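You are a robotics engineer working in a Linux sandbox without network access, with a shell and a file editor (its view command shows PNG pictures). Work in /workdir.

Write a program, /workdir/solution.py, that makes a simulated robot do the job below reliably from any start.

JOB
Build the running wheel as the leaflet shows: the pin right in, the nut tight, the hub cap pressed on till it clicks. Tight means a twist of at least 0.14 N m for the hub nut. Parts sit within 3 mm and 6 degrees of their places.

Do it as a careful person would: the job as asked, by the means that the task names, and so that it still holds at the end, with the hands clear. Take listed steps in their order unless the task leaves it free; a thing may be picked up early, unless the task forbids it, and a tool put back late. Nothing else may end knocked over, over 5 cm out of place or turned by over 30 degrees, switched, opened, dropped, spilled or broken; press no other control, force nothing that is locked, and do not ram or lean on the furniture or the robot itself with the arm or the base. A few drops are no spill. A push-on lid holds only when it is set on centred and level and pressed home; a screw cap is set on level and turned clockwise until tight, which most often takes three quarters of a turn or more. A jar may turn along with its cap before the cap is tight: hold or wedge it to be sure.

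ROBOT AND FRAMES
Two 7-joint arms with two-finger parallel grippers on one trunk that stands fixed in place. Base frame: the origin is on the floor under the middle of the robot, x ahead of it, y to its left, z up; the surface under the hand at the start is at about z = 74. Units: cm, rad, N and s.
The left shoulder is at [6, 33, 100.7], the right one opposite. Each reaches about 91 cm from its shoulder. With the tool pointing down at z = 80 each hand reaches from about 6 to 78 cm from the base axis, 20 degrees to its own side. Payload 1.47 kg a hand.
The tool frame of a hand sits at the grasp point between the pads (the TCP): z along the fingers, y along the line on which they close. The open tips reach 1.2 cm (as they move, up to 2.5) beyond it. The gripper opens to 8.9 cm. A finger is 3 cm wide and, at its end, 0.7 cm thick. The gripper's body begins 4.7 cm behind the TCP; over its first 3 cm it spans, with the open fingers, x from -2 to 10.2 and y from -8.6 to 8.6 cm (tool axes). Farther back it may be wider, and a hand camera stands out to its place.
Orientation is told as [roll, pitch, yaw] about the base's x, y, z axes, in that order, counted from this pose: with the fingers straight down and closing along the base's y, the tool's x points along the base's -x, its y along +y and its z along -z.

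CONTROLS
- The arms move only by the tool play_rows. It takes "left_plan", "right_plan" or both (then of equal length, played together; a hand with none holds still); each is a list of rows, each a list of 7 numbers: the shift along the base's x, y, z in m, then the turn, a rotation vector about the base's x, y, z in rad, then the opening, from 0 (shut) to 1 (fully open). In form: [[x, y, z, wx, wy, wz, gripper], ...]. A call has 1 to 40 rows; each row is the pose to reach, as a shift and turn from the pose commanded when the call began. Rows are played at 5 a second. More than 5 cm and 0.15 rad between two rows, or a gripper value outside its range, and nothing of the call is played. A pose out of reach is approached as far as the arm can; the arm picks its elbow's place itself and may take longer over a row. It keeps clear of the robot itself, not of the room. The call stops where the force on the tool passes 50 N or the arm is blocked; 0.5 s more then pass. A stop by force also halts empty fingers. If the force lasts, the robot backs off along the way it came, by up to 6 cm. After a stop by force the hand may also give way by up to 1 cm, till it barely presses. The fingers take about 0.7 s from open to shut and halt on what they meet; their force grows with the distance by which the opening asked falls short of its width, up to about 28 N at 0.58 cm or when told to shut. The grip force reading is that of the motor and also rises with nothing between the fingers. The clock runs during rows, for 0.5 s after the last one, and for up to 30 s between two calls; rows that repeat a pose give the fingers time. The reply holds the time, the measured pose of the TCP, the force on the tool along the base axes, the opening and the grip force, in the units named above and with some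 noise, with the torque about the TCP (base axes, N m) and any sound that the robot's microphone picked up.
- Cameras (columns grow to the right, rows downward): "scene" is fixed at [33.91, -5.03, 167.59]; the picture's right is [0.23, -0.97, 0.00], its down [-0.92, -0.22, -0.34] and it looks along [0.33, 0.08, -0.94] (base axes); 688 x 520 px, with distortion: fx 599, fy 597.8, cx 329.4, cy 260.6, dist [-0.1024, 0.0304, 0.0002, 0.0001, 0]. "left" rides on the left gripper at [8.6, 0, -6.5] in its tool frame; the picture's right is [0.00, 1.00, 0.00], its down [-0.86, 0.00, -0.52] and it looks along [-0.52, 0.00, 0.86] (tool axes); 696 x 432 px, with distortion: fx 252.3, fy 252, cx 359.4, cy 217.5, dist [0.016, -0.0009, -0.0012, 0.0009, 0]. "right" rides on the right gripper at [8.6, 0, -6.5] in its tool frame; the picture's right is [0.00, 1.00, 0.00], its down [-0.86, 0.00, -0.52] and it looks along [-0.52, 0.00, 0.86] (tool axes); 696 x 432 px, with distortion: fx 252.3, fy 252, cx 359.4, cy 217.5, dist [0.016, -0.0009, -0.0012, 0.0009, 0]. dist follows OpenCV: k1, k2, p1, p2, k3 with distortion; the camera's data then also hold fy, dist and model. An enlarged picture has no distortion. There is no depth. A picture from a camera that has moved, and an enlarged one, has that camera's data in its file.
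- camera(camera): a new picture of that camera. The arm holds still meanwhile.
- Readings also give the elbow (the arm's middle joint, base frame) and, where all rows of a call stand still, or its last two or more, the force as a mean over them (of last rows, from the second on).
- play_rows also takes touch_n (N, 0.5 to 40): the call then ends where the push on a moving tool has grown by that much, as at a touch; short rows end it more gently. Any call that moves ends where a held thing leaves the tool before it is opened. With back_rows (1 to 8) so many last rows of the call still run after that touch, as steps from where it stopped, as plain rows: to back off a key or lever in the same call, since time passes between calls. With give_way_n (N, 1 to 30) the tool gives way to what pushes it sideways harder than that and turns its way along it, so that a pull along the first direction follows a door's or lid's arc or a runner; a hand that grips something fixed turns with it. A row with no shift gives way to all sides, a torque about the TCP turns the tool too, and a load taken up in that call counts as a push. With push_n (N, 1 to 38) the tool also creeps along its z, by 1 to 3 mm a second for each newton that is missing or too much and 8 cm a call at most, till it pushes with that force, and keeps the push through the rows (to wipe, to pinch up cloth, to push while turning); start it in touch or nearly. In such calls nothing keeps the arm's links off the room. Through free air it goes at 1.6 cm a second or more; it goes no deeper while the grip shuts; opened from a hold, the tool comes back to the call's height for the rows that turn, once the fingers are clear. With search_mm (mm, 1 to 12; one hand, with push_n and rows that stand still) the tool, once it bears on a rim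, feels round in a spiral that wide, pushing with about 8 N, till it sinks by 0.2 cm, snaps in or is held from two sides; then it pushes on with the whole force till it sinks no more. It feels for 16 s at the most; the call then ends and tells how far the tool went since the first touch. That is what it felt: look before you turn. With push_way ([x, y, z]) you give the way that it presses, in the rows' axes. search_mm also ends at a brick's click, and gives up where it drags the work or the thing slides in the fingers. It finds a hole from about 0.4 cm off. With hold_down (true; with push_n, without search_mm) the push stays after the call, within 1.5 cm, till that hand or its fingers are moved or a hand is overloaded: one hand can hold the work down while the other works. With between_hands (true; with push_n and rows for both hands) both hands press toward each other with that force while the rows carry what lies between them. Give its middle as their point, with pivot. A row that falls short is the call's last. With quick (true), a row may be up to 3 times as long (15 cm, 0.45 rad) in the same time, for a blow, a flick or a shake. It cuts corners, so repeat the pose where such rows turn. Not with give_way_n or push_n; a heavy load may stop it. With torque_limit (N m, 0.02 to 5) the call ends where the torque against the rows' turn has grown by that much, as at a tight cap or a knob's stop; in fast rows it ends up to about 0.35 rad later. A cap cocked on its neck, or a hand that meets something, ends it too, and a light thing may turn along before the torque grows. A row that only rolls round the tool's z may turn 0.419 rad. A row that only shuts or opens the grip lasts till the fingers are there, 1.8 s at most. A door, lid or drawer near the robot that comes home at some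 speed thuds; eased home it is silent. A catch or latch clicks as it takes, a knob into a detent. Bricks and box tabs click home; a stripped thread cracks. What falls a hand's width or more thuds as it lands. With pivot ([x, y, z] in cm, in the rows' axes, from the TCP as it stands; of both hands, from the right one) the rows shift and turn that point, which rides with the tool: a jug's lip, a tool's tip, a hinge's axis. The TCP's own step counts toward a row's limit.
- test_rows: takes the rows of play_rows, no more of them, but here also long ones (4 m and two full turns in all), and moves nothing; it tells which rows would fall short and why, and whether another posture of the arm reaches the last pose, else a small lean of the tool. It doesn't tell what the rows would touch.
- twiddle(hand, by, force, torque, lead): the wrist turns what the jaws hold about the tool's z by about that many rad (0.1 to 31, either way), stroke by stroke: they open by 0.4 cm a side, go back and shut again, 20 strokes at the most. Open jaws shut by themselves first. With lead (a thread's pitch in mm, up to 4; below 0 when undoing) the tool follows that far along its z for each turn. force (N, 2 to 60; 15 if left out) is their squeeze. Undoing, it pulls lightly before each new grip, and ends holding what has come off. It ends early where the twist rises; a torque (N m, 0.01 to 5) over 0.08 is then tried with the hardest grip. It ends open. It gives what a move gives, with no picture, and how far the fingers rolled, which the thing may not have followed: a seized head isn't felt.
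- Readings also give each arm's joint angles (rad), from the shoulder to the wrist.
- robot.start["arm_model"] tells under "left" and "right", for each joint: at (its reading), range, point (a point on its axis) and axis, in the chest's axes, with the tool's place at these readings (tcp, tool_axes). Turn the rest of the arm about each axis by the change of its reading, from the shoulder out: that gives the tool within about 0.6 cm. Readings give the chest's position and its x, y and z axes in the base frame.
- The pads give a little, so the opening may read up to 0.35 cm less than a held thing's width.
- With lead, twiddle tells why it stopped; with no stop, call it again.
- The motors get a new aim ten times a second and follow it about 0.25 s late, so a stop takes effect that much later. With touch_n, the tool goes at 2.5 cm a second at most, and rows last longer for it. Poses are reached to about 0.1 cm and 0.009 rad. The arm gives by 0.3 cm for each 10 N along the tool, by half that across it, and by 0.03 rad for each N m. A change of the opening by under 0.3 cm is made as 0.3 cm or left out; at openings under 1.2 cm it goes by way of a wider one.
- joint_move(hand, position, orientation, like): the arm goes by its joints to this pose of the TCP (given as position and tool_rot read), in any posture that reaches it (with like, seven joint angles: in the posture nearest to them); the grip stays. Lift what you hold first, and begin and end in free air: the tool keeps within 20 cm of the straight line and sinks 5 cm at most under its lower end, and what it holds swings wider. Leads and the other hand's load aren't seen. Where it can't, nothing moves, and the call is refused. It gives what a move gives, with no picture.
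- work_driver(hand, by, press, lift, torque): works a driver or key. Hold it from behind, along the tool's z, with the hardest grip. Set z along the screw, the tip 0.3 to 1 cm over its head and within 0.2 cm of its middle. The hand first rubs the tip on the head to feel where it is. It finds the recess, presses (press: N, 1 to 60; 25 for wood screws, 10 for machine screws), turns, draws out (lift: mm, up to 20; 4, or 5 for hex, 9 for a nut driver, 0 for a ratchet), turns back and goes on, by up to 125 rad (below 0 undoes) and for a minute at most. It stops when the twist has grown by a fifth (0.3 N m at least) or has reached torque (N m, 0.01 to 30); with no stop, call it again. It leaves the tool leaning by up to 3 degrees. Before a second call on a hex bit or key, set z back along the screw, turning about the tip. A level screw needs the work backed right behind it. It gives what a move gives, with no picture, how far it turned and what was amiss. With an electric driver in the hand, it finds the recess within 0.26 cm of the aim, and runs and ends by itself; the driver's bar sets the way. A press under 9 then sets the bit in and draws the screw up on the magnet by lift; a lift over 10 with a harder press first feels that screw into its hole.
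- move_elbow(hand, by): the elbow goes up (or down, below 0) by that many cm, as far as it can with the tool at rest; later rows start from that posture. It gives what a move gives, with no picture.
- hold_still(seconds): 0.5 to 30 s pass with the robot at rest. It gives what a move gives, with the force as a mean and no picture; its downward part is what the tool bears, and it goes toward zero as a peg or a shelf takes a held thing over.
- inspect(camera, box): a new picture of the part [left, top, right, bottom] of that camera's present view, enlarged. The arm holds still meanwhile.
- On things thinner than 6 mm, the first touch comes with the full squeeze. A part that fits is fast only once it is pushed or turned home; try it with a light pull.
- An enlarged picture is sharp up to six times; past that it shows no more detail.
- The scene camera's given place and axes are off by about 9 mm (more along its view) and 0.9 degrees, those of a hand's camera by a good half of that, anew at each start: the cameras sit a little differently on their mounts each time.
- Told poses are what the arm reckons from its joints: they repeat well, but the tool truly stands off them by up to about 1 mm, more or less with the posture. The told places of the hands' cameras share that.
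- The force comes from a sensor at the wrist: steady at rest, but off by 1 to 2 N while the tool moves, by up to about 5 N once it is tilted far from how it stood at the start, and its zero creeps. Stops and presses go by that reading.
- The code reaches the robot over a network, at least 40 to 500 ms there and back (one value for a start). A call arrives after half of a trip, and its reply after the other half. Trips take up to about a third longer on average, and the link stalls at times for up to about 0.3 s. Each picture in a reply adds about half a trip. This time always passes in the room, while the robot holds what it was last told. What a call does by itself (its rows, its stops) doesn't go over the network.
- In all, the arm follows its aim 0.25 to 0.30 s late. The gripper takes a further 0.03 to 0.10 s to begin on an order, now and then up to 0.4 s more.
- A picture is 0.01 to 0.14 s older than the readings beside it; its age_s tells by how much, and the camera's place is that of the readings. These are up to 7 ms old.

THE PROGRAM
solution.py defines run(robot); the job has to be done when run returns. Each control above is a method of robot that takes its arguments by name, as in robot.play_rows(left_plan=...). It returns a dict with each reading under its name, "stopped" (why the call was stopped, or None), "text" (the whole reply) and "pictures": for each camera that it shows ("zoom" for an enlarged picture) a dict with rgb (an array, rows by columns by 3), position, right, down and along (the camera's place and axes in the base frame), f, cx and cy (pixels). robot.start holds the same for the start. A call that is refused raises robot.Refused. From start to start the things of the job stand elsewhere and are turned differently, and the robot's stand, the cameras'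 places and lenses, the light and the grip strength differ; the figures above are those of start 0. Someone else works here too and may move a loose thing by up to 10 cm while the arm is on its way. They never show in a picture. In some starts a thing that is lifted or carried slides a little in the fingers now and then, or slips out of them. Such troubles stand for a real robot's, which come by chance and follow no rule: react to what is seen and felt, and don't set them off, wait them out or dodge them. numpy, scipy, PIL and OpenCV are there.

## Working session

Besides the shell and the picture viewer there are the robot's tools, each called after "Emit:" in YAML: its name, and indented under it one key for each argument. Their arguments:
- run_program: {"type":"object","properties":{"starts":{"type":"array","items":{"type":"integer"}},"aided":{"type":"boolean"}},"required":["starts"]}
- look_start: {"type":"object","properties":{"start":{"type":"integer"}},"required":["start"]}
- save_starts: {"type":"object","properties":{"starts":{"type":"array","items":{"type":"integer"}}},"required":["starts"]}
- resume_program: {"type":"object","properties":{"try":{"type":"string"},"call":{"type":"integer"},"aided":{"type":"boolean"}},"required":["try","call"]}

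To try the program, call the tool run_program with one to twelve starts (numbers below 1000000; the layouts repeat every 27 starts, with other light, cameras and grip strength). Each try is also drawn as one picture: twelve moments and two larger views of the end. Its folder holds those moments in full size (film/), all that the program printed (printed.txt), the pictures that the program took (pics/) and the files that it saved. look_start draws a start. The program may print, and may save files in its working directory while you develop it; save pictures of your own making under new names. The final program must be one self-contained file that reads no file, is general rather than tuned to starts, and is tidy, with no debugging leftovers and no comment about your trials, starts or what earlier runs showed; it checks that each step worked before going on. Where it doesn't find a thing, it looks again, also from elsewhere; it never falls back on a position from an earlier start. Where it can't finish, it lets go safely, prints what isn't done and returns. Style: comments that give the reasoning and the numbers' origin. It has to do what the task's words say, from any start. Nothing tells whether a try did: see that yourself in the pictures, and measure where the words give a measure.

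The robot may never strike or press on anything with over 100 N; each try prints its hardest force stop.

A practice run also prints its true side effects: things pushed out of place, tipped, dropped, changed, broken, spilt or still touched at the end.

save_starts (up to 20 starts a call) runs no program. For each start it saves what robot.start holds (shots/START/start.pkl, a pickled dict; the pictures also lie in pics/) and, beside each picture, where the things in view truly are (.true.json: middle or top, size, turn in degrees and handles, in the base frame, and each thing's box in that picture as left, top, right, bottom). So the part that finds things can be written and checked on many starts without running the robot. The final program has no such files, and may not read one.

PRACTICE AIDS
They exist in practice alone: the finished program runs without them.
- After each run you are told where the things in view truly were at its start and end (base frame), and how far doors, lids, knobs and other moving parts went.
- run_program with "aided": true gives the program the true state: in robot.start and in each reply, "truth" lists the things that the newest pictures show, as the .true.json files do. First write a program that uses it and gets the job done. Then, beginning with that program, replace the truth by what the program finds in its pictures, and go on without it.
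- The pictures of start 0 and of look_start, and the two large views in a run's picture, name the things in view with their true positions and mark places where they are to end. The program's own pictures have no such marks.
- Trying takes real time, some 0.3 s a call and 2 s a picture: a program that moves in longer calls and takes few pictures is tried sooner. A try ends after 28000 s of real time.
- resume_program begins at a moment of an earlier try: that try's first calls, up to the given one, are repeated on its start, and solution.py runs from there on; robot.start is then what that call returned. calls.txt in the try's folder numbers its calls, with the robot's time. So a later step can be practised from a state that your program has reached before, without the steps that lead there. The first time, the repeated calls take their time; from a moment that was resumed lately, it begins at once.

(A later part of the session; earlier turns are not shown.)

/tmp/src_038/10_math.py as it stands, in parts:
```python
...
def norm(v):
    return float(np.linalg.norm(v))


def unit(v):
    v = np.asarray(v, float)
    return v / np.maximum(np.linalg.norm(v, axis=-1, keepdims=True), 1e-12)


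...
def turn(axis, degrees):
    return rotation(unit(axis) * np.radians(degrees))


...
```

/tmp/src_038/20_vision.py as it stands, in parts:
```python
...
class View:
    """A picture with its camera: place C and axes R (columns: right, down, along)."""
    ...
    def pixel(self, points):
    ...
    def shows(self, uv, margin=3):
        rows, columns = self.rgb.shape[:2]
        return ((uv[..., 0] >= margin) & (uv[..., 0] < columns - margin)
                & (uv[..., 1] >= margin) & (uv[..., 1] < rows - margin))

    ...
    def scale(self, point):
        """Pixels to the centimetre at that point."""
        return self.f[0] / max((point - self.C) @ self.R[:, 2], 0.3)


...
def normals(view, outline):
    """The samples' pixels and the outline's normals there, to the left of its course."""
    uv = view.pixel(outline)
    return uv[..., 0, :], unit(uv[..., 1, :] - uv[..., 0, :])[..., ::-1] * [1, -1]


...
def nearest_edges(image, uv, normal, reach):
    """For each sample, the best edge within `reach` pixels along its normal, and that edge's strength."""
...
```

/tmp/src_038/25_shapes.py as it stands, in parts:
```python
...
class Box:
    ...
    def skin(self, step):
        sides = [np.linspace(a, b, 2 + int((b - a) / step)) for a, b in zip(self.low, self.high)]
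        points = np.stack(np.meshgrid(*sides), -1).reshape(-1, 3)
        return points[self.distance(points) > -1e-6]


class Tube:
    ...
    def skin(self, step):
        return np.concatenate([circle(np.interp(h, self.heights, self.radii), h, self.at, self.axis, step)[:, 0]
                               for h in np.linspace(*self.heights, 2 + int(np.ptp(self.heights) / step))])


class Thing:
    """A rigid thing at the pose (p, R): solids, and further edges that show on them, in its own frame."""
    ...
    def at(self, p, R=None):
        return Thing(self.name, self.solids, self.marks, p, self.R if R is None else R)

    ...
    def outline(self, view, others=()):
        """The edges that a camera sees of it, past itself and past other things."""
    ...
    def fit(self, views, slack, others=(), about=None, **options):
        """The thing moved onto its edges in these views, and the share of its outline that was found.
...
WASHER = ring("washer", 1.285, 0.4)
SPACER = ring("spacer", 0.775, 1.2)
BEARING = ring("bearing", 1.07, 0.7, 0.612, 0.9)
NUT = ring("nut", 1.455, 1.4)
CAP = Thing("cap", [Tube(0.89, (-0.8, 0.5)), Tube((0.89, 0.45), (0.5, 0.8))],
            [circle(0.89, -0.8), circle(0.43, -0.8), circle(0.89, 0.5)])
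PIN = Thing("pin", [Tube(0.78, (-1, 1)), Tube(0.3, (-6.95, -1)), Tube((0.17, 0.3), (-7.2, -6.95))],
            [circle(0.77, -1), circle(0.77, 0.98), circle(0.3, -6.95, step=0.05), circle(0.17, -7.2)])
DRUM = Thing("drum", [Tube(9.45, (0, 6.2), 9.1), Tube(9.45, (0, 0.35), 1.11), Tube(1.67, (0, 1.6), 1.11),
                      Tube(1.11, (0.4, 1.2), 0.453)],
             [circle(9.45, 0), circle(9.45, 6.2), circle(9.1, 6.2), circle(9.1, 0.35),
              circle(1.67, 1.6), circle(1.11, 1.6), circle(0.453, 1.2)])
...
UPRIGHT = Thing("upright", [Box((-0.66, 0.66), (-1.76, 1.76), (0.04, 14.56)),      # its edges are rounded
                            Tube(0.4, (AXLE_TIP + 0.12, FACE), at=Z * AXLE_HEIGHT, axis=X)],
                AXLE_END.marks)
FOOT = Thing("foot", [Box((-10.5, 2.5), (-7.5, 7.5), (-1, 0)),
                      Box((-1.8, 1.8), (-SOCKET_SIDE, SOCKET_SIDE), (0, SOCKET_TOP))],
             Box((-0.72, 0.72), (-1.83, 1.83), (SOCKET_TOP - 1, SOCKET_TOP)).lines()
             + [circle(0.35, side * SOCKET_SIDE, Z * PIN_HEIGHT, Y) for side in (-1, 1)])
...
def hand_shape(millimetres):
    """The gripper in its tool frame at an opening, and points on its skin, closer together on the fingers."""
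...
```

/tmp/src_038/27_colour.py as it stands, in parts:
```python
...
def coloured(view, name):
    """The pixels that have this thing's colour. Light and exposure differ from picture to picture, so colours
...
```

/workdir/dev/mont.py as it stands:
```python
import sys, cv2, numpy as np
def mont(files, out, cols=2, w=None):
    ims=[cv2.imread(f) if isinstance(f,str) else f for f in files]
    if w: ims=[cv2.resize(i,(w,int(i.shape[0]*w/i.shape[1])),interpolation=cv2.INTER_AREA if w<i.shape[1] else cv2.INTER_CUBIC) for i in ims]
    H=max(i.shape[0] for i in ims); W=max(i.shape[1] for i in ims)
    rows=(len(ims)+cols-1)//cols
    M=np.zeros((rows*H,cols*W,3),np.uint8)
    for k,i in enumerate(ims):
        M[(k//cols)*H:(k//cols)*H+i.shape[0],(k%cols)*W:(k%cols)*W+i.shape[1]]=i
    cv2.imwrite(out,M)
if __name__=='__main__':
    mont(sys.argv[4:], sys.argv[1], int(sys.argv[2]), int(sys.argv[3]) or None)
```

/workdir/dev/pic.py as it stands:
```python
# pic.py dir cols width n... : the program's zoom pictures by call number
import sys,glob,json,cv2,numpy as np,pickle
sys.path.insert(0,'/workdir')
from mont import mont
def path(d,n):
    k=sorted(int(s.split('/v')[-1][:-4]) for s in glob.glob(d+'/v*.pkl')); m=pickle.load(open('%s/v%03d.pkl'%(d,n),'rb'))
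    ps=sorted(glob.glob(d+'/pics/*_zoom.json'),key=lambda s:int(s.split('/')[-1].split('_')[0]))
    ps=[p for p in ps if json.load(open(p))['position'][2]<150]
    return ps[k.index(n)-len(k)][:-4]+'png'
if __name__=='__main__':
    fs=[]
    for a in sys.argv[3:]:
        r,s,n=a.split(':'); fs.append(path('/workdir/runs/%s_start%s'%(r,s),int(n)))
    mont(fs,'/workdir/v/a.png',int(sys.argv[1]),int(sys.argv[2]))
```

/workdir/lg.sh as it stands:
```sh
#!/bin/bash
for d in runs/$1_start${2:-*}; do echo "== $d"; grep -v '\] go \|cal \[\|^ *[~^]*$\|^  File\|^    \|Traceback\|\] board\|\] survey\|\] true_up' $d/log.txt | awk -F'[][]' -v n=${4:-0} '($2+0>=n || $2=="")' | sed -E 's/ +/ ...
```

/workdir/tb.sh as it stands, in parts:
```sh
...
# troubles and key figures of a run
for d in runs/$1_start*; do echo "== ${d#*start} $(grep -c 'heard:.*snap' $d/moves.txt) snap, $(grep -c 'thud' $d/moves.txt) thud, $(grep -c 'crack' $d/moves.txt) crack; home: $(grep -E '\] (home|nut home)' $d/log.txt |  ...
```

View /workdir/v/a.png

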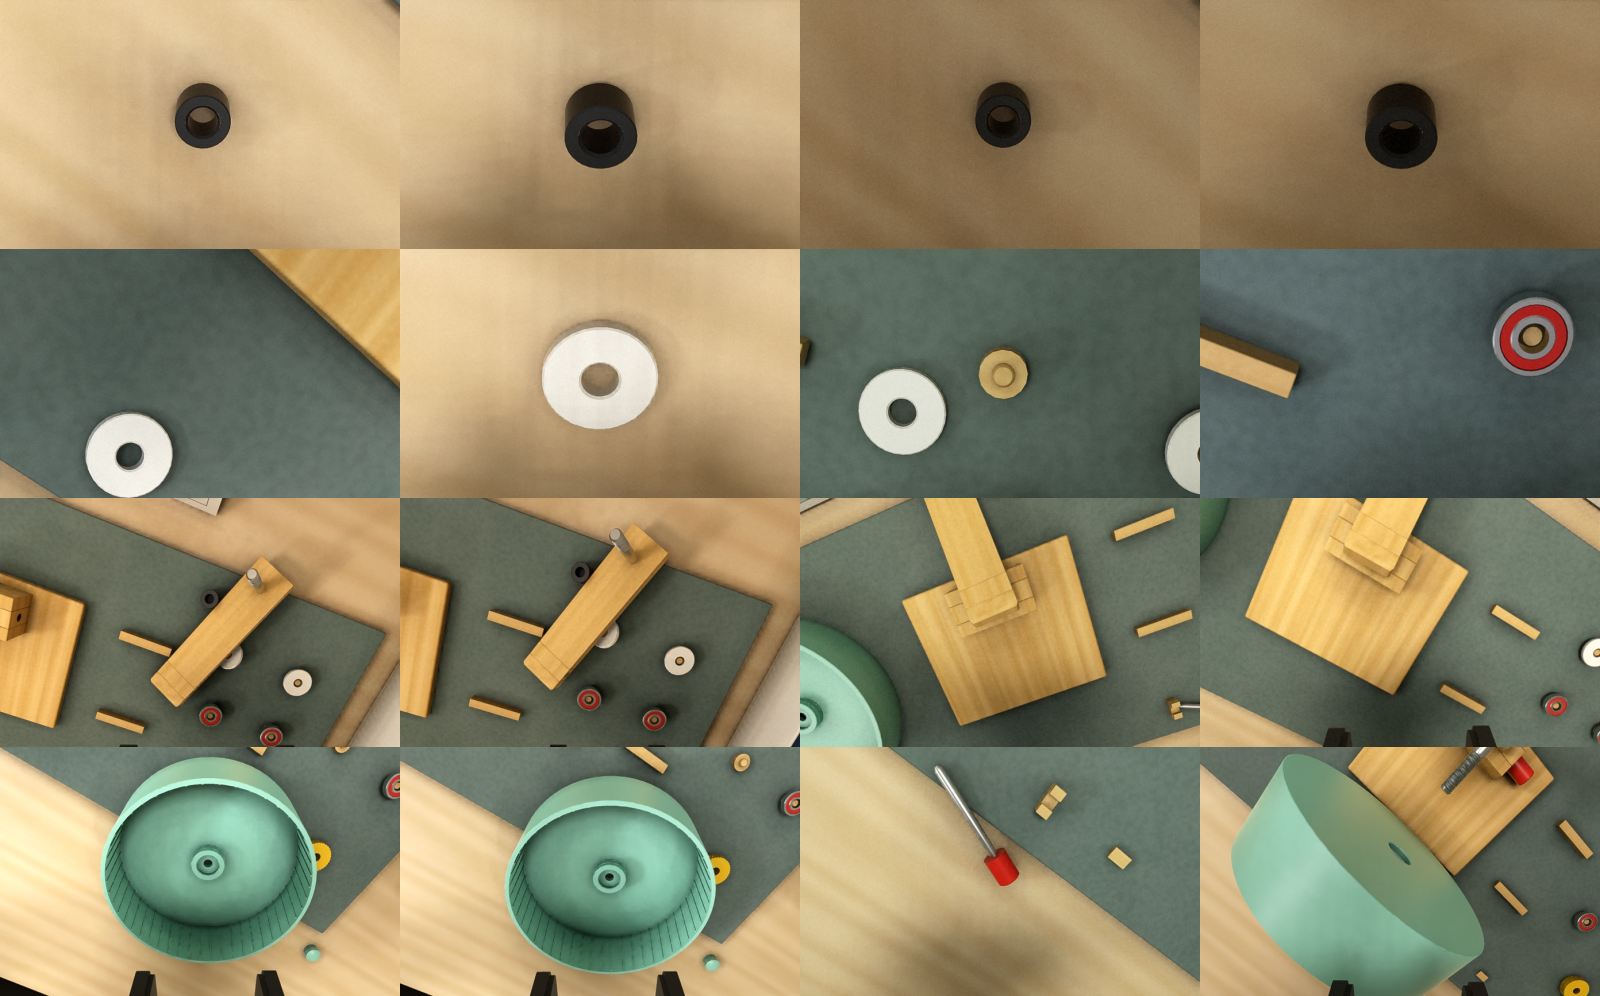

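```bash
cd /workdir && ./lg.sh 038 2713 150 224 | grep -v refused | head -30; ./lg.sh 038 2724 150 669 | grep -v refused | head -16;  ./lg.sh 038 2712 130 405 | grep -v refused | head -12; for c in 24[2-4] 26[1-3]; do grep -E "^\[$c\]" runs/038_start2713/moves.txt | sed -E 's/ q\[[^]]*\]//; s/ el\[.*//; s/ +/ /g' | cut -c1-160; done;  grep -E "^\[(68[5-9]|70[3-7])\]" runs/038_start2724/moves.txt | sed -E 's/ q\[[^]]*\]//; s/ el\[.*//; s/ +/ /g' | cut -c1-160
```

```text
== runs/038_start2713
[224] FORCED DROP washer [60.86 -7.93 85.1 ]
[228] T nylon washer [56.0, -16.3, 76.1] 42.00 90
[228] T nylon washer [70.5, -18.7, 75.9] -90.00 0
[228] TROUBLE forced drop
[236] examine washer [ 62.92 -10.21 75.75] tilt 0.0 yaw -0.0 share 0.64 err [ 6.92 6.09 -0.35] (90 yaw 42.0)
[236] grip washer z [-0. -0. -1.] y [-0.64 -0.77 0. ] depth 0.50 gap 1.40
[240] above washer [ 63.22 -10.62 76.09] tilt 0.0 yaw 0.0 share 0.78 err [ 7.22 5.68 -0.01] (90 yaw 42.0)
[245] TROUBLE the fingers did not close on the washer
[253] examine washer [ 64. -11.18 76.66] tilt 0.1 yaw -0.0 share 0.57 err [7.9 5.12 0.56] (90 yaw 42.0)
[253] grip washer z [ 0. -0. -1.] y [-0.64 -0.77 0. ] depth 0.50 gap 1.40
[257] above washer [ 64.5 -11.68 76.66] tilt 0.0 yaw 0.0 share 0.72 err [-6.1 7.02 0.76] (0 yaw -90.0)
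[264] TROUBLE the fingers did not close on the washer
[270] examine washer [ 65.04 -12.29 75.73] tilt 0.0 yaw 0.0 share 0.76 err [-5.56 6.41 -0.17] (0 yaw -90.0)
[270] grip washer z [-0. -0. -1.] y [ 0.34 -0.94 -0. ] depth 0.50 gap 1.40
[274] above washer [ 65.16 -12.2 75.9 ] tilt 0.0 yaw -0.0 share 0.79 err [-5.44 6.5 0. ] (0 yaw -90.0)
[280] TROUBLE the fingers did not close on the washer
[286] examine washer [ 65.29 -12.31 75.48] tilt 42.5 yaw 86.5 share 0.79 err [-5.31 6.39 -0.42] (0 yaw -90.0)
[291] TROUBLE neither hand can get at the washer
[297] examine washer [ 64.91 -12.18 75.05] tilt 0.0 yaw -0.0 share 0.75 err [-5.69 6.52 -0.85] (0 yaw -90.0)
[297] grip washer z [-0. 0. -1.] y [ 0.34 -0.94 -0. ] depth 0.11 gap 1.40
[302] steady upright [67.98 9.26 75.82] tilt 0.2 yaw -0.2 share 0.75 err [-0.03 0.06 -0.09] (90 yaw -90.0)
[306] held [-1.29 0.39 5.18]
[312] stand upright [68.18 9.11 75.86] tilt 0.3 yaw 0.0 share 0.81 err [ 0.11 -0.07 -0.02] (90 yaw -90.0)
[312] [-0.19 0.22 0. ]
[316] advance -5.80 3 short 1.42 [-1.3 -1.7 -0.6]
[326] tip [ 0.05 -0. 0.07] 0.86 [61.06 9.11 88.51]
[327] grip washer z [-0. 0. -1.] y [ 0.34 -0.94 -0. ] depth 0.11 gap 1.40
[331] above washer [ 64.59 -12.44 75.1 ] tilt 0.0 yaw -0.0 share 0.73 err [-6.01 6.26 -0.8 ] (0 yaw -90.0)
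[339] TROUBLE the fingers did not close on the washer
== runs/038_start2724
[669] FORCED DROP bearing [58.17 -7.58 85.1 ]
[673] T ball bearing [66.0, 9.3, 88.5] -90.00 90
[673] T ball bearing [96.8, -34.0, 1.1] -174.00 126
[673] TROUBLE forced drop
[682] examine bearing [60.49 -8.19 76.17] tilt 0.1 yaw -0.0 share 0.72 err [ -5.51 -17.49 -12.33] (90 yaw -90.0)
[682] grip bearing z [-0. 0. -1.] y [-0.94 -0.34 0. ] depth 0.60 gap 1.40
[686] above bearing [60.94 -7.69 76.25] tilt 0.0 yaw -0.0 share 0.80 err [ -5.06 -16.99 -12.25] (90 yaw -90.0)
[690] TROUBLE the fingers did not close on the bearing
[698] examine bearing [60.13 -7.01 75.42] tilt 93.2 yaw 92.1 share 0.77 err [ -5.87 -16.31 -13.08] (90 yaw -90.0)
[698] grip bearing z [ 0. 0. -1.] y [-1. -0.04 0. ] depth 0.12 gap 1.40
[703] above bearing [60.26 -6.91 75.09] tilt 90.0 yaw -87.5 share 0.78 err [ -5.74 -16.21 -13.41] (91 yaw -90.0)
[708] TROUBLE the fingers did not close on the bearing
[715] examine bearing [60.58 -6.2 74.74] tilt 88.5 yaw 90.3 share 0.79 err [ -5.42 -15.5 -13.76] (90 yaw -90.0)
[720] TROUBLE neither hand can get at the bearing
[726] examine bearing [60.45 -6.22 74.51] tilt 89.3 yaw 90.0 share 0.82 err [ -5.35 -15.52 -13.99] (91 yaw -90.0)
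== runs/038_start2712
[405] FORCED DROP drum [54.73 14.73 88.39]
[409] T wheel drum [54.7, 14.9, 85.3] -89.00 92
[409] TROUBLE forced drop
[427] examine drum [55.82 12.48 74.45] tilt 0.1 yaw 0.0 share 0.21 err [ 2.32 -1.32 -7.15] (99 yaw -81.0)
[438] examine drum [51.97 11.25 73.7 ] tilt 0.0 yaw 0.0 share 0.15 err [-1.53 -2.55 -7.9 ] (99 yaw -81.0)
[462] examine drum [56.84 11.98 73.67] tilt 0.0 yaw -0.0 share 0.19 err [ 3.34 -1.82 -7.93] (99 yaw -81.0)
[486] examine drum [56.31 12.36 73.74] tilt 0.1 yaw -0.0 share 0.17 err [ 2.81 -1.43 -7.86] (99 yaw -81.0)
[490] TROUBLE the drum was not found
[510] examine drum [56.29 11.64 74.28] tilt 0.1 yaw 0.0 share 0.21 err [ 2.79 -2.15 -7.32] (99 yaw -81.0)
[534] examine drum [56.33 12.45 73.64] tilt 0.1 yaw -0.0 share 0.19 err [ 2.83 -1.35 -7.96] (99 yaw -81.0)
[538] TROUBLE the drum was not found
[242] 357.2 r p[ 63.2 -10.62 78.09] z[ 0.01 0. -1. ] y[-0.65 -0.76 -0. ] op 4.00 F[0.8 0. 0.4] T[0. 0.13 0.01]
[243] 358.8 r p[ 63.22 -10.63 77.61] z[ 0.01 0. -1. ] y[-0.65 -0.76 -0. ] op 4.00 F[ 0.4 -0.1 0.2] T[0.01 0.06 0. ]
[244] 360.3 r p[ 63. -10.25 77.59] z[ 0. 0. -1.] y[-0.64 -0.77 -0. ] op 0.00 F[-2.44 1.67 0.55] T[ 0.01 0.13 -0.03]
[261] 388.6 r p[ 64.51 -11.7 78.31] z[-0. 0. -1.] y[-0.64 -0.77 -0. ] op 4.00 F[ 0.5 -0.8 0.6] T[0.11 0.09 0. ]
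[262] 390.1 r p[ 64.49 -11.69 78.3 ] z[-0. 0. -1.] y[-0.65 -0.76 -0. ] op 2.11 F[ 0.5 -0.34 0.35] T[0.01 0.07 0. ]
[263] 391.1 r p[ 64.48 -11.69 78.31] z[-0. 0. -1.] y[-0.65 -0.76 -0. ] op 3.92 F[ 0.44 -0.2 0.17] T[0.03 0.07 0. ]
[685] 999.5 r p[60.47 -8.23 85.15] z[ 0. 0. -1.] y[-0.94 -0.34 -0. ] op 3.60 F[ 0.14 -0.59 0.37] T[0.08 0.04 0. ]
[687] 1000.7 r p[60.91 -7.64 81.68] z[ 0. 0. -1.] y[-0.94 -0.34 0. ] op 3.60 F[-0.1 -0.3 0.6] T[0.07 0.01 0. ]
[688] 1002.8 r p[60.92 -7.7 78.19] z[ 0. 0. -1.] y[-0.94 -0.34 0. ] op 3.60 F[-0.2 -0.4 0.4] T[0.06 0. 0.01]
[689] 1004.4 r p[61.07 -7.69 78.34] z[ 0. 0. -1.] y[-0.94 -0.34 -0. ] op 0.00 F[ 0.04 -0.48 2.47] T[0.12 0.06 0. ]
[704] 1033.0 r p[60.29 -6.87 81. ] z[ 0. 0. -1.] y[-1. -0.04 -0. ] op 3.60 F[ 0.3 -0.4 0.2] T[0.05 0.05 0. ]
[705] 1035.0 r p[60.23 -6.87 77.48] z[ 0. 0. -1.] y[-1. -0.04 -0. ] op 3.60 F[-0.2 -0.5 0.4] T[ 0.07 0. -0.01]
[706] 1036.5 r p[60.4 -6.89 77.55] z[ 0. 0. -1.] y[-1. -0.03 -0. ] op 0.84 F[2.99 0.27 0.08] T[ 0.11 -0.04 -0.31]
[707] 1038.3 r p[60.38 -6.9 77.57] z[ 0. 0. -1.] y[-1. -0.03 -0. ] op 3.52 F[-0.06 -0.22 0.41] T[ 0.07 -0.03 0. ]
```

```bash
cd /workdir && cat src/30_arm.py | sed -n 1,205p | grep -v '^\s*$' | head -150
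```

```text
# ---------------------------------------------------------------- one arm and its camera
OPEN = 8.88          # cm, the full opening
ELBOW_LIMIT = -34.4  # till the wall's place is known, the right elbow keeps beside its shoulder
CAMERA_AT = np.array([8.6, 0.0, -6.5])                       # as built, in the tool frame
CAMERA_AXES = np.stack([Y, unit([-0.856, 0, -0.517]), unit([-0.517, 0, 0.856])], 1)
def finger_outline(side):
    """Edges of one fully open finger against the room, in the tool frame (measured in hand pictures).
    They run clockwise in the picture, so that their normals point from the black finger to the room."""
    edges = [([1.6, 5.07, -0.37], [1.6, 5.07, 0.63], 15), ([1.4, 4.92, 1.18], [1.4, 4.67, 1.18], 6),
             ([0.9, 4.42, 1.13], [-0.9, 4.42, 1.13], 20), ([-1.47, 4.42, 0.43], [-1.47, 4.42, -2.2], 30)]
    return np.concatenate([segment(*(np.array([a, b]) * [1, side, 1])[::-side], n) for a, b, n in edges])
class Arm:
    def __init__(self, robot, side):
        self.robot, self.side = robot, side
        self.mirror = 1 if side == "right" else -1
        model, chest = robot.start["arm_model"][side], np.array(robot.start["chest axes"]).T
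        origin = np.array(robot.start["chest position"])
        self.zero, self.limits = np.array(model["at"]), np.array(model["range"])
        self.points = np.array(model["point"]) @ chest.T + origin
        self.axes = unit(np.array(model["axis"]) @ chest.T)
        self.tool = (chest @ model["tcp"] + origin,
                     Rotation.from_matrix(chest @ np.array(model["tool_axes"]).T).as_matrix())
        self.lens = robot.start["pictures"][side]
        self.lens = View(self.lens, np.zeros(3), np.eye(3))
        self.camera_at, self.camera_axes = CAMERA_AT, CAMERA_AXES
        self.both = [self]      # every reply tells of both arms
        self.elbow_limit = ELBOW_LIMIT if side == "right" else -99      # the least y for the elbow
        self.clicks = 0         # how many the microphone has picked up during this arm's moves
        self.read(robot.start)
        self.grip = self.opening
        self.load = None        # what the fingers hold, in the tool frame
    def read(self, reply):
        for arm in self.both:
            side = arm.side
            arm.p = np.array(reply[side + "_position"], float)
            arm.R = Rotation.from_euler("xyz", reply[side + "_tool_rot"]).as_matrix() @ DOWN
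            arm.q = np.array(reply[side + "_joint angles"], float)
            arm.opening = reply[side + "_opening"]
            arm.force = np.array(reply.get(side + "_mean force", reply[side + "_wrist_force"]), float)
        self.clicks += len(re.findall("heard:.*(snap|click)", reply.get("text", "")))
        self.at_rest = False
        dbg_reply(self, reply)  #DBG
        return reply
    def hand(self):
        return hand_shape(round(10 * self.opening))[0].at(self.p, self.R)
    def fingers(self):
        return Thing("fingers", self.hand().solids[:4], p=self.p, R=self.R)
    def held(self):
        return self.load.carried(self.p, self.R)
    def skin(self, opening=None):
        """Points on the hand and on what it holds, in the tool frame."""
        points = hand_shape(round(10 * (self.opening if opening is None else opening)))[1]
        return points if self.load is None else np.concatenate([points, self.load.skin(0.8)])
    # Kinematics, from the arm model.
    def forward(self, q):
        R, t, points, axes = np.eye(3), np.zeros(3), [], []
        for point, axis, change in zip(self.points, self.axes, q - self.zero):
            points.append(R @ point + t)
            axes.append(R @ axis)
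            step = rotation(axis * change)
            R, t = R @ step, t + R @ (point - step @ point)
        return R @ self.tool[0] + t, R @ self.tool[1], np.array(points), np.array(axes)
    def solve(self, p, R, q):
        """Joint angles for a pose, found from the guess q, with the elbow up and off the wall; None if out of reach."""
        q = np.array(q, float)
        for k in range(60):
            here, turned, points, axes = self.forward(q)
            error = np.r_[(p - here) / 30, rotvec(R @ turned.T)]
            J = np.vstack([np.cross(axes, here - points).T / 30, axes.T])
            inverse = J.T @ np.linalg.inv(J @ J.T + 1e-4 * np.eye(6))
            free = np.eye(7) - inverse @ J      # the swing of the elbow, which leaves the tool where it is
            step = inverse @ error - 0.7 * q[2] * free[2] * (k < 45)
            inward = np.r_[np.cross(axes[:3], points[3] - points[:3])[:, 1], np.zeros(4)]
            past = self.elbow_limit - points[3, 1]
            step += free @ inward * max(past - inward @ step, 0) / (inward @ free @ inward + 0.1)
            q = np.clip(q + step * min(1, 0.4 / (np.abs(step).max() + 1e-9)),
                        self.limits[:, 0] + 0.08, self.limits[:, 1] - 0.08)
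            if np.abs(step).max() < 2e-3 and norm(error) < 1e-3:
                break
        # An elbow straighter than 0.6 rad leaves no reach in hand for small corrections.
        return q if norm(error) < 2e-3 and q[3] > 0.6 and past < 0.3 else None
    def posture(self, p, R):
        """An elbow-up posture for a pose, with the wrist joint above the line of the tool."""
        flange = p - 24.7 * R[:, 2] - self.points[0]
        bearing = self.mirror * np.arctan2(flange[1], flange[0])
        best = None
        wrists = ((0, 1.1), (-1.2, 0.8), (1.2, 0.8), (-2.2, 1.2), (2.2, 1.2))
        for fifth, sixth in wrists if R[2, 2] > -0.9 else wrists[:1]:
            q = np.array([bearing, 0.5, 0, 1.7, fifth, sixth, 0])
            _, turned, _, axes = self.forward(q)
            q[6] = rotvec(R @ (swing(turned[:, 2], R[:, 2]) @ turned).T) @ R[:, 2] * (axes[6] @ turned[:, 2])
            q = self.solve(p, R, q)
            if q is not None:
                cost = abs(q[2]) + 0.2 * abs(q[4]) + 2 * max(0, -q[5] - 0.3) + max(0, abs(q[6]) - 2.7)
                if best is None or cost < best[0]:
                    best = cost, q
        return None if best is None or best[0] > 1.2 else best[1]
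    # Moves.
    def play(self, rows, **options):
        return self.read(self.robot.play_rows(**{self.side + "_plan": rows}, **options))
    def row(self, shift=np.zeros(3), spin=np.zeros(3)):
        return [*map(float, shift / 100), *map(float, spin), float(np.clip(self.grip / OPEN, 0, 1))]
    def move(self, p, R=None, step=3.5, rest=0, **options):
        """Straight to a pose, `step` cm a row, then `rest` rows of standing still."""
        while True:
            shift, spin = np.array(p) - self.p, rotvec((self.R if R is None else R) @ self.R.T)
            n = int(max(1, np.ceil(norm(shift) / step), np.ceil(norm(spin) / 0.13)))
            rows = [self.row(shift * k / n, spin * k / n) for k in range(1, n + 1)] + [self.row(shift, spin)] * rest
            reply = self.play(rows[:40], **options)
            if not self.balked(reply) and (reply["stopped"] or n <= 40):
                return reply
    def balked(self, reply):
        """Empty fingers that a push has wedged onto the axle count as holding it, which ends the next move early."""
        return self.load is None and "left the tool" in str(reply["stopped"])
    def settle(self, p, R=None, within=0.04, tries=3, **options):
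        """Move, then correct the millimetre of play in the joints by the readings."""
        for _ in range(tries):
            reply = self.move(p, R, **options)
            if reply["stopped"] or norm(self.p - p) < within:
                break
        return reply
    def jaws(self, opening, rows=1):
        self.grip = opening
        if self.balked(self.play([self.row()] * rows)):
            self.play([self.row()] * rows)
    def shift(self, way, step=3.5, rest=0, **options):
        """Move by this much from the pose last asked for, so that no play is taken up sideways."""
        goal, n = self.p + way, min(int(np.ceil(norm(way) / step)), 40 - rest) or 1
        reply = self.play([self.row(way * min(k + 1, n) / n) for k in range(n + rest)], **options)
        return self.move(goal, step=step, rest=rest, **options) if self.balked(reply) else reply
    def joints_to(self, p, R, q):
        orientation = Rotation.from_matrix(R @ DOWN).as_euler("xyz")
        return self.read(self.robot.joint_move(hand=self.side, position=list(map(float, p)),
                                               orientation=list(map(float, orientation)), like=list(map(float, q))))
    def feel(self, seconds=0.5):
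        self.read(self.robot.hold_still(seconds=seconds))
        self.at_rest = True
        return self.force
    # Pictures. Their pose comes from the tool's readings and the calibrated mount.
    def eye(self, p=None, R=None):
        p, R = (self.p, self.R) if p is None else (p, R)
        return p + R @ self.camera_at, R @ self.camera_axes
    def enlarge(self, box):
        if not self.at_rest:
            self.feel()     # the arm creeps a few tenths of a millimetre just after a move
        picture = self.robot.inspect(camera=self.side, box=[int(b) for b in box])["pictures"]["zoom"]
        view = View(picture, *self.eye())
        view.screens = [self.fingers()] + ([] if self.load is None else [self.held()])
        dbg_view(self, view)  #DBG
        return view
```

```bash
cd /workdir && rm -f v/a.png; python3 - <<'E'
from mont import mont
import glob
fs=['runs/038_start2713/f%03d.jpg'%n for n in (233,236,240,257)]+['runs/038_start2724/f%03d.jpg'%n for n in (679,682,686,698)]
import os
mont([f for f in fs if os.path.exists(f)],'v/a.png',4,400)
E
sed -n 1,161p src/20_vision.py | grep -v '^\s*$' | sed -n 8,140p
```

```text
class View:
    """A picture with its camera: place C and axes R (columns: right, down, along)."""
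    def __init__(self, picture, C, R):
        self.rgb = picture["rgb"].astype(np.float32)
        self.f = np.array([picture["f"], picture.get("fy", picture["f"])])
        self.c = np.array([picture["cx"], picture["cy"]])
        self.dist = np.array(picture.get("dist", np.zeros(5)), float)
        self.C, self.R = C, R
        self.screens = []       # the fingers and their load, where they were when the picture was taken
        self.tones = blur(np.sqrt(self.rgb))   # the root lets edges in shadow count as well
    def pixel(self, points):
        q = (np.asarray(points, float) - self.C) @ self.R
        x, y = q[..., 0] / np.maximum(q[..., 2], 0.3), q[..., 1] / np.maximum(q[..., 2], 0.3)
        k1, k2, p1, p2 = self.dist[:4]
        rr = np.minimum(x * x + y * y, 4)
        k = 1 + k1 * rr + k2 * rr * rr
        return np.stack([x * k + 2 * p1 * x * y + p2 * (rr + 2 * x * x),
                         y * k + 2 * p2 * x * y + p1 * (rr + 2 * y * y)], -1) * self.f + self.c
    def shows(self, uv, margin=3):
        rows, columns = self.rgb.shape[:2]
        return ((uv[..., 0] >= margin) & (uv[..., 0] < columns - margin)
                & (uv[..., 1] >= margin) & (uv[..., 1] < rows - margin))
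    def ray(self, uv):
        uv = np.asarray(uv, float)
        K = np.array([[self.f[0], 0, self.c[0]], [0, self.f[1], self.c[1]], [0, 0, 1]])
        flat = cv2.undistortPoints(uv.reshape(-1, 1, 2), K, self.dist).reshape(uv.shape)
        return unit(np.concatenate([flat, np.ones(uv.shape[:-1] + (1,))], -1) @ self.R.T)
    def at_height(self, uv, z):
        ray = self.ray(uv)
        return self.C + ray * ((z - self.C[2]) / np.minimum(ray[..., 2], -1e-3))[..., None]
    def dulled(self, point):
        """The tones without the glints on steel about that point, which would outshine its true edges."""
        kernel = cv2.getStructuringElement(cv2.MORPH_ELLIPSE, (int(0.36 * self.scale(point)) | 1,) * 2)
        return cv2.morphologyEx(self.tones, cv2.MORPH_OPEN, kernel)
    def scale(self, point):
        """Pixels to the centimetre at that point."""
        return self.f[0] / max((point - self.C) @ self.R[:, 2], 0.3)
# An outline is an array of samples, each of two points: one on the edge and one a little further along it.
def segment(a, b, n=20):
    a, b = np.array(a, float), np.array(b, float)
    points = a + (np.arange(n)[:, None] + 0.5) / n * (b - a)
    return np.stack([points, points + 0.01 * unit(b - a)], 1)
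def circle(radius, height, at=np.zeros(3), axis=Z, step=0.2):
    t = np.linspace(0, 2 * np.pi, min(12 + int(6 * radius / step), 90), endpoint=False)[:, None]
    first = unit(across(np.array([0.3, 0.5, 0.1]), axis))
    out = np.cos(t) * first + np.sin(t) * np.cross(axis, first)
    points = at + height * axis + radius * out
    return np.stack([points, points + 0.01 * np.cross(axis, out)], 1)
def normals(view, outline):
    """The samples' pixels and the outline's normals there, to the left of its course."""
    uv = view.pixel(outline)
    return uv[..., 0, :], unit(uv[..., 1, :] - uv[..., 0, :])[..., ::-1] * [1, -1]
def strength(change):
    """In a colour picture any change is an edge; in a grey one only a rise along the normal."""
    return np.linalg.norm(change, axis=2) if change.ndim == 3 else np.maximum(-change, 0)
def nearest_edges(image, uv, normal, reach):
    """For each sample, the best edge within `reach` pixels along its normal, and that edge's strength."""
    steps = np.arange(-reach - 1, reach + 2)
    along = normal[:, ::-1] * [1.5, -1.5]      # averaging along the edge quiets the grain
    profile = sum(sample(image, (uv + k * along)[:, None] + normal[:, None] * steps[:, None]) for k in (-1, 0, 1))
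    slope, steps = strength(profile[:, :-2] - profile[:, 2:]) / 6, steps[1:-1]
    peak = np.zeros(slope.shape, bool)
    peak[:, 1:-1] = (slope[:, 1:-1] >= slope[:, :-2]) & (slope[:, 1:-1] > slope[:, 2:])
    j = np.clip(np.argmax(peak * np.sqrt(slope) * np.exp(-0.8 * (steps / reach) ** 2), 1), 1, 2 * reach - 1)
    i = np.arange(len(uv))
    a, b, c = slope[i, j - 1], slope[i, j], slope[i, j + 1]
    offset = steps[j] + np.clip(0.5 * (a - c) / np.minimum(a - 2 * b + c, -1e-9), -1, 1)
    return uv + normal * offset[:, None], b * peak[i, j]
def support(view, image, outlines, step):
    """How much edge there is under each of many trial outlines, which lie about `step` cm apart."""
    uv, normal = normals(view, outlines[:, ::1 + outlines.shape[1] // 120])
    width = max(1.0, 0.6 * step * view.scale(outlines[0, 0, 0]))
    soft, normal = blur(image, width), (width + 0.7) * normal
    slope = strength(sample(soft, uv - normal) - sample(soft, uv + normal)) * view.shows(uv)
    return np.sqrt(np.minimum(slope / (np.percentile(slope, 97) + 1e-6), 1)).mean(1)
def best_shift(views, images, outlines, axes, sweep):
    """The shift, of up to `sweep` cm along each of `axes`, that lays the outlines on the most edge."""
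    sweep = np.array(sweep, float)
    free = sweep[sweep > 0]
    step = (np.prod(2 * free) / 7 ** (1 + len(free))) ** (1 / len(free))
    shifts = np.stack(np.meshgrid(*[np.linspace(-s, s, 1 + int(2 * s / step + 0.9)) for s in sweep]), -1).reshape(-1, 3)
    return shifts[np.argmax(sum(support(view, image, outline + (shifts @ axes.T)[:, None, None], step)
                                for view, image, outline in zip(views, images, outlines)))]
def locate(views, edges, pose, slack, axes=np.eye(3), sweep=None, reaches=(12, 7, 4, 3), image=None):
    """Fit a rigid thing to the edges in some views. edges(view, p, R) is its outline at a pose. slack tells
    how far the true pose may be from the given one: cm along `axes`, then degrees about them. With sweep,
    that many cm along each axis are searched first. Returns the pose, and the share of the outline that
    lies on an edge in the picture."""
    sigma, x = np.r_[slack[:3], np.radians(slack[3:])] + 1e-5, np.zeros(6)
    images = [view.tones if image is None else image(view) for view in views]
    def posed(x):
        return pose[0] + axes @ x[:3], rotation(axes @ x[3:]) @ pose[1]
    if sweep is not None:
        x[:3] = best_shift(views, images, [edges(view, *pose) for view in views], axes, sweep)
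    for reach in reaches:
        (p, R), aims = posed(x), []
        for view, picture in zip(views, images):
            outline = edges(view, p, R)
            uv, normal = normals(view, outline)
            found, power = nearest_edges(picture, uv, normal, reach)
            weight = np.minimum(power / max(0.4 * np.median(power), FAINT), 1) ** 2
            aims.append(((outline[:, 0] - p) @ R, found, normal, weight * view.shows(uv), view.shows(uv)))
        weight, shown = [np.concatenate([aim[k] for aim in aims]) for k in (3, 4)]
        def misses(x):
            p, R = posed(x)
            return np.concatenate([((view.pixel(p + points @ R.T) - found) * normal).sum(1)
                                   for view, (points, found, normal, _, _) in zip(views, aims)])
        for _ in range(3):
            miss = misses(x)
            J = np.stack([(misses(x + 1e-4 * step) - miss) / 1e-4 for step in np.eye(6)], 1)
            # Cauchy weights; neighbouring samples err alike, so five of them count as one.
            W = 0.2 * weight / (max(0.6, reach / 5) ** 2 + miss ** 2)
            x = x - np.linalg.solve(J.T @ (J * W[:, None]) + np.diag(sigma ** -2.0), J.T @ (W * miss) + x / sigma ** 2)
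    near = max(1.5, 0.045 * views[0].scale(pose[0]))       # pixels; chamfers and knurls stray about half a millimetre
    share = np.sum((np.abs(misses(x)) < near) & (weight > 0.5)) / max(shown.sum(), 0.6 * len(shown))
    dbg_fit(views, edges, posed(x), share)  #DBG
    return posed(x), float(share)
```

View /workdir/v/a.png

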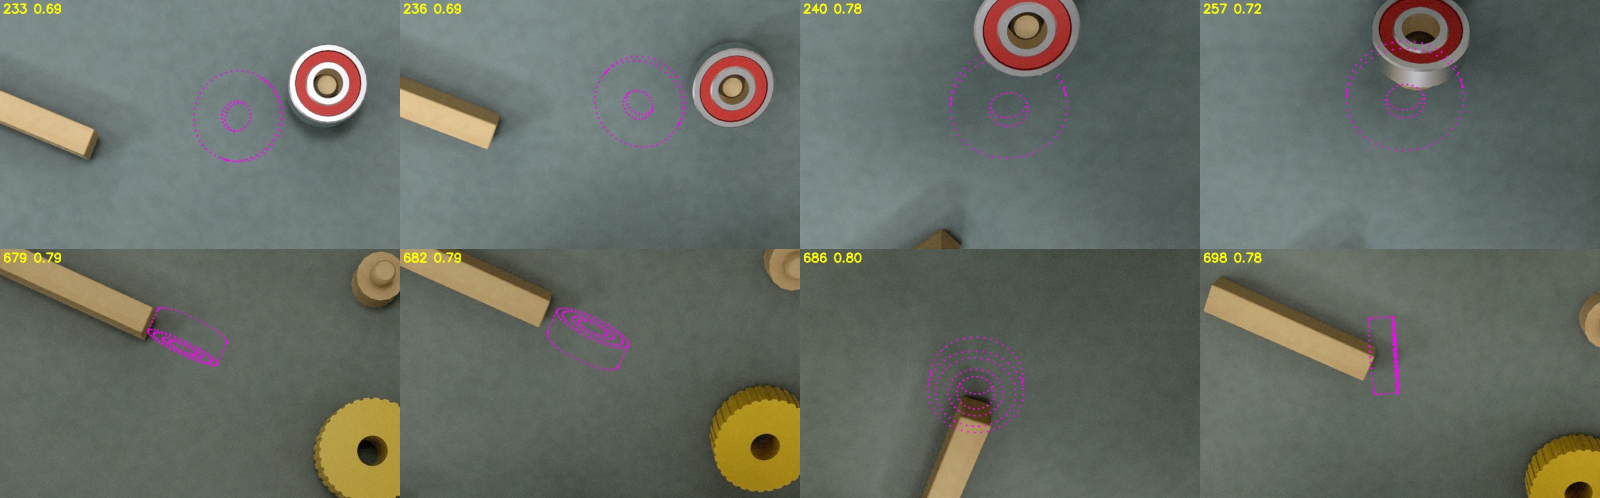

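```bash
cd /workdir && sed -n 1,14p src/20_vision.py; grep -n "def blur" -A4 src/*.py; cat > dev/t12.py <<'E'
import sys; sys.path.insert(0,'/workdir/dev'); sys.path.insert(0,'/workdir')
from lib import *
from pic import path
import glob,re,json
_paths={}
def lv(d,n):
    if d not in _paths:
        k=sorted(int(s.split('/v')[-1][:-4]) for s in glob.glob(d+'/v*.pkl'))
        ps=sorted(glob.glob(d+'/pics/*_zoom.json'),key=lambda s:int(s.split('/')[-1].split('_')[0])); ps=[p for p in ps if json.load(open(p))['position'][2]<150]
        _paths[d]={n:ps[i-len(k)][:-4]+'png' for i,n in enumerate(k) if len(k)-i<=len(ps)}
    m=pickle.load(open('%s/v%03d.pkl'%(d,n),'rb'))
    v=View(dict(rgb=cv2.imread(_paths[d][n])[...,::-1],f=m['f'][0],fy=m['f'][1],cx=m['c'][0],cy=m['c'][1],dist=m['dist']),m['C'],m['Rc']); v.m=m; v.n=n
    sh={t.name:t for t in [WASHER,SPACER,BEARING,NUT,CAP,PIN,DRUM,UPRIGHT]}; sh['fingers']=Thing('fingers',hand_shape(round(10*m['op']))[0].solids[:4])
    v.screens=[sh[k].at(p,R) for k,p,R in m['screens']]
    return v
def nums(d): return sorted(int(s.split('/v')[-1][:-4]) for s in glob.glob(d+'/v*.pkl'))
if __name__=='__main__':
  rng=np.random.default_rng(0)
  for d in sorted(glob.glob('runs/03[78]_start*')):
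    o=[]
    for n in nums(d)[10:90:16]:
        v=lv(d,n); uv=rng.uniform([10,10],[680,420],(1500,2)); nn=unit(rng.normal(size=(1500,2)))
        p=nearest_edges(v.tones,uv,nn,3)[1]; p=p[p>0]; o.append('%.2f/%.2f'%(np.median(p),np.percentile(p,80)))
    print(d[5:],*o)
E
python3 dev/t12.py
```

```text
# ---------------------------------------------------------------- pictures and edge fitting

FAINT = 0.07     # the least step in tone, per pixel, that is an edge and not grain


def blur(image, sigma=1.0):
    return cv2.GaussianBlur(image, (0, 0), sigma)


def sample(image, uv):
    uv = np.clip(uv, -9999, 9999).astype(np.float32)
    return cv2.remap(image, uv[..., 0], uv[..., 1], cv2.INTER_LINEAR, borderMode=cv2.BORDER_REPLICATE)
src/20_vision.py:8:def blur(image, sigma=1.0):
src/20_vision.py-9-    return cv2.GaussianBlur(image, (0, 0), sigma)
src/20_vision.py-10-
src/20_vision.py-11-
src/20_vision.py-12-def sample(image, uv):
037_start2700 0.07/0.10 0.04/0.06 0.09/0.19 0.04/0.06 0.07/0.18
037_start2704 0.03/0.05 0.06/0.39 0.02/0.04 0.06/0.13 0.04/0.06
037_start2706 0.08/0.14 0.06/0.17 0.03/0.06 0.07/0.15 0.04/0.08
037_start2707 0.07/0.14 0.07/0.11 0.04/0.06 0.07/0.18 0.06/0.09
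037_start2708 0.08/0.15 0.06/0.12 0.04/0.06 0.08/0.18 0.07/0.10
037_start2711 0.08/0.15 0.05/0.08 0.02/0.03 0.04/0.07 0.07/0.17
037_start2714 0.07/0.14 0.07/0.12 0.07/0.12 0.04/0.07 0.05/0.14
037_start2715 0.07/0.13 0.08/0.22 0.03/0.06 0.06/0.09 0.10/0.30
037_start2720 0.08/0.15 0.05/0.09 0.04/0.08
037_start2722 0.03/0.05 0.06/0.19 0.04/0.07 0.07/0.15 0.06/0.17
037_start2725 0.03/0.05 0.07/0.22 0.03/0.05 0.07/0.16 0.07/0.15
037_start2726 0.07/0.13 0.06/0.10 0.04/0.06 0.08/0.18 0.05/0.08
038_start2701 0.04/0.06 0.07/0.26 0.07/0.10 0.09/0.18 0.06/0.15
038_start2702 0.08/0.14 0.07/0.15 0.07/0.15 0.08/0.14 0.08/0.14
038_start2709 0.08/0.15 0.08/0.15 0.08/0.14
038_start2710 0.08/0.14 0.05/0.09 0.08/0.14 0.04/0.13 0.08/0.44
038_start2712 0.03/0.05 0.06/0.26 0.02/0.03 0.06/0.13 0.06/0.11
038_start2713 0.06/0.13 0.07/0.12 0.09/0.16 0.08/0.24 0.07/0.12
038_start2717 0.07/0.15 0.04/0.07 0.03/0.05 0.03/0.22 0.04/0.05
038_start2719 0.09/0.16 0.03/0.06 0.04/0.10 0.08/0.16 0.06/0.13
038_start2720 0.08/0.14 0.07/0.31 0.04/0.06 0.06/0.17 0.04/0.06
038_start2721 0.07/0.13 0.04/0.07 0.05/0.11 0.02/0.19 0.04/0.09
038_start2723 0.07/0.14 0.05/0.09 0.05/0.08 0.06/0.09 0.06/0.09
038_start2724 0.07/0.14 0.07/0.11 0.08/0.22 0.08/0.12 0.07/0.14
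```

```bash
cd /workdir && nproc && python3 - <<'E'
import sys; sys.path.insert(0,'dev')
from sub import sub
import inspect; print(inspect.getsource(sub))
E
cat > dev/t13.py <<'E'
import sys; sys.path.insert(0,'/workdir/dev'); sys.path.insert(0,'/workdir')
from t12 import *
import multiprocessing as mp
SH={t.name:t for t in [WASHER,SPACER,BEARING,NUT,CAP,PIN,DRUM,UPRIGHT,FOOT]}
def events(d):
    ns=nums(d)
    for l in open(d+'/log.txt'):
        m=re.match(r'\[(\d+)\] (examine|above|steady|stand) (\w+) \[([^\]]*)\] tilt (\S+) yaw (\S+) share (\S+) err \[([^\]]*)\]',l)
        if not m: continue
        n,kind,name=int(m[1]),m[2],m[3]; p=np.array(m[4].split(),float); tilt,yaw,share=float(m[5]),float(m[6]),float(m[7]); err=norm(np.array(m[8].split(),float))
        if n not in ns: continue
        R=turn(Z,yaw)@turn(Y,tilt) if tilt>10 else turn(Z,yaw)
        i=ns.index(n); yield n,kind,SH[name].at(p,R),ns[i-(kind in('examine','stand')):i+1],share,err
def grain(v):
    t=v.tones[::3,::3]; return None
def one(d):
    out=[]; rng=np.random.default_rng(0)
    for n,kind,th,ns,share,err in events(d):
        try: vs=[lv(d,k) for k in ns]
        except KeyError: continue
        th,s=th.fit(vs,[.1,.1,.1,2,2,2],reaches=(4,3)); P=[];G=[];col=[]
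        for v in vs:
            uv=rng.uniform([10,10],[680,420],(1500,2)); nn=unit(rng.normal(size=(1500,2))); g=nearest_edges(v.tones,uv,nn,3)[1]; g=np.percentile(g[g>0],35)
            uv,nn=normals(v,th.outline(v)); f,p=nearest_edges(v.tones,uv,nn,3); near=max(1.5,.045*v.scale(th.p)); ok=(np.linalg.norm(f-uv,axis=1)<near)
            P.append((p*ok/g)[v.shows(uv)]); G.append(g)
            t2=th if th.name!='pin' else Thing('',th.solids[:1],p=th.p,R=th.R)
            uv=v.pixel(t2.skin(.25 if th.name not in('drum','foot','upright') else 1)); uv=uv[v.shows(uv)]
            col.append(coloured(v,th.name)[uv[:,1].astype(int),uv[:,0].astype(int)].mean() if len(uv) else 0)
        P=np.concatenate(P)
        if len(P): out.append((d,n,kind,th.name,share,s,err,(P>2).mean(),(P>3).mean(),(P>4).mean(),min(col),max(col)))
    return out
if __name__=='__main__':
    with mp.Pool(4) as p: r=sum(p.map(one,sorted(glob.glob('runs/03[678]_start*')),1),[])
    pickle.dump(r,open('/tmp/t13.pkl','wb'))
E
time OMP_NUM_THREADS=1 python3 dev/t13.py 2>&1 | tail -3; cat > /tmp/an.py <<'E'
import pickle,numpy as np,collections
r=pickle.load(open('/tmp/t13.pkl','rb')); np.set_printoptions(precision=2,suppress=True,linewidth=200)
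g=collections.defaultdict(list)
for x in r:
    if x[4]>0.47: g[(x[3] if x[2] in('examine','above') else x[2],'ok' if x[6]<.7 else 'BAD' if x[6]>2 else 'mid')].append(x[4:])
for k in sorted(g):
    a=np.array(g[k])[:,[0,3,4,6,7]]
    print(k,len(a),*(['min',a.min(0),'p5',np.percentile(a,5,0)] if k[1]=='ok' else ['max',a.max(0),'med',np.median(a,0)]))
E
python3 /tmp/an.py
```

```text
2
def sub(f,a,b):
    f=[g for g in __import__('glob').glob('/workdir/src/%s*'%f)][0]
    s=open(f).read(); assert s.count(a)==1,(f,s.count(a),a); open(f,'w').write(s.replace(a,b))

('bearing', 'BAD') 11 max [0.84 0.55 0.44 0.07 0.28] med [0.8  0.49 0.39 0.05 0.19]
('bearing', 'mid') 1 max [0.6  0.64 0.57 0.01 0.05] med [0.6  0.64 0.57 0.01 0.05]
('bearing', 'ok') 105 min [0.62 0.69 0.66 0.   0.  ] p5 [0.79 0.77 0.76 0.   0.11]
('cap', 'BAD') 2 max [0.69 0.54 0.44 0.   0.44] med [0.61 0.51 0.41 0.   0.22]
('cap', 'ok') 62 min [0.62 0.78 0.76 0.   0.25] p5 [0.76 0.81 0.8  0.38 0.41]
('drum', 'mid') 3 max [0.5  0.54 0.52 0.73 0.88] med [0.5  0.54 0.52 0.73 0.88]
('drum', 'ok') 120 min [0.49 0.52 0.51 0.   0.  ] p5 [0.61 0.59 0.57 0.21 0.21]
('foot', 'ok') 52 min [0.61 0.69 0.69 0.65 0.79] p5 [0.64 0.71 0.7  0.73 0.8 ]
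('nut', 'BAD') 1 max [0.51 0.13 0.01 0.   0.  ] med [0.51 0.13 0.01 0.   0.  ]
('nut', 'ok') 70 min [0.59 0.6  0.59 0.03 0.69] p5 [0.61 0.7  0.7  0.04 0.77]
('pin', 'ok') 120 min [0.56 0.51 0.5  0.47 0.47] p5 [0.62 0.64 0.63 0.62 0.62]
('spacer', 'mid') 3 max [0.85 0.7  0.49 0.83 0.83] med [0.84 0.66 0.48 0.76 0.77]
('spacer', 'ok') 106 min [0.71 0.55 0.32 0.04 0.27] p5 [0.8  0.88 0.88 0.37 0.57]
('stand', 'mid') 1 max [0.58 0.22 0.18 0.03 0.04] med [0.58 0.22 0.18 0.03 0.04]
('stand', 'ok') 67 min [0.49 0.29 0.24 0.   0.  ] p5 [0.71 0.65 0.62 0.   0.  ]
('steady', 'ok') 74 min [0.52 0.33 0.24 0.02 0.02] p5 [0.56 0.38 0.31 0.06 0.06]
('upright', 'BAD') 29 max [0.8  0.45 0.39 0.92 1.  ] med [0.63 0.32 0.19 0.6  0.73]
('upright', 'mid') 1 max [0.58 0.55 0.52 0.79 0.8 ] med [0.58 0.55 0.52 0.79 0.8 ]
('upright', 'ok') 68 min [0.62 0.69 0.69 0.55 0.55] p5 [0.72 0.72 0.72 0.6  0.6 ]
('washer', 'BAD') 17 max [0.79 0.62 0.51 0.12 0.12] med [0.73 0.4  0.26 0.   0.03]
('washer', 'ok') 204 min [0.6  0.64 0.61 0.   0.  ] p5 [0.84 0.89 0.88 0.   0.41]
real	1m11.914s
user	2m17.264s
sys	0m2.490s
```

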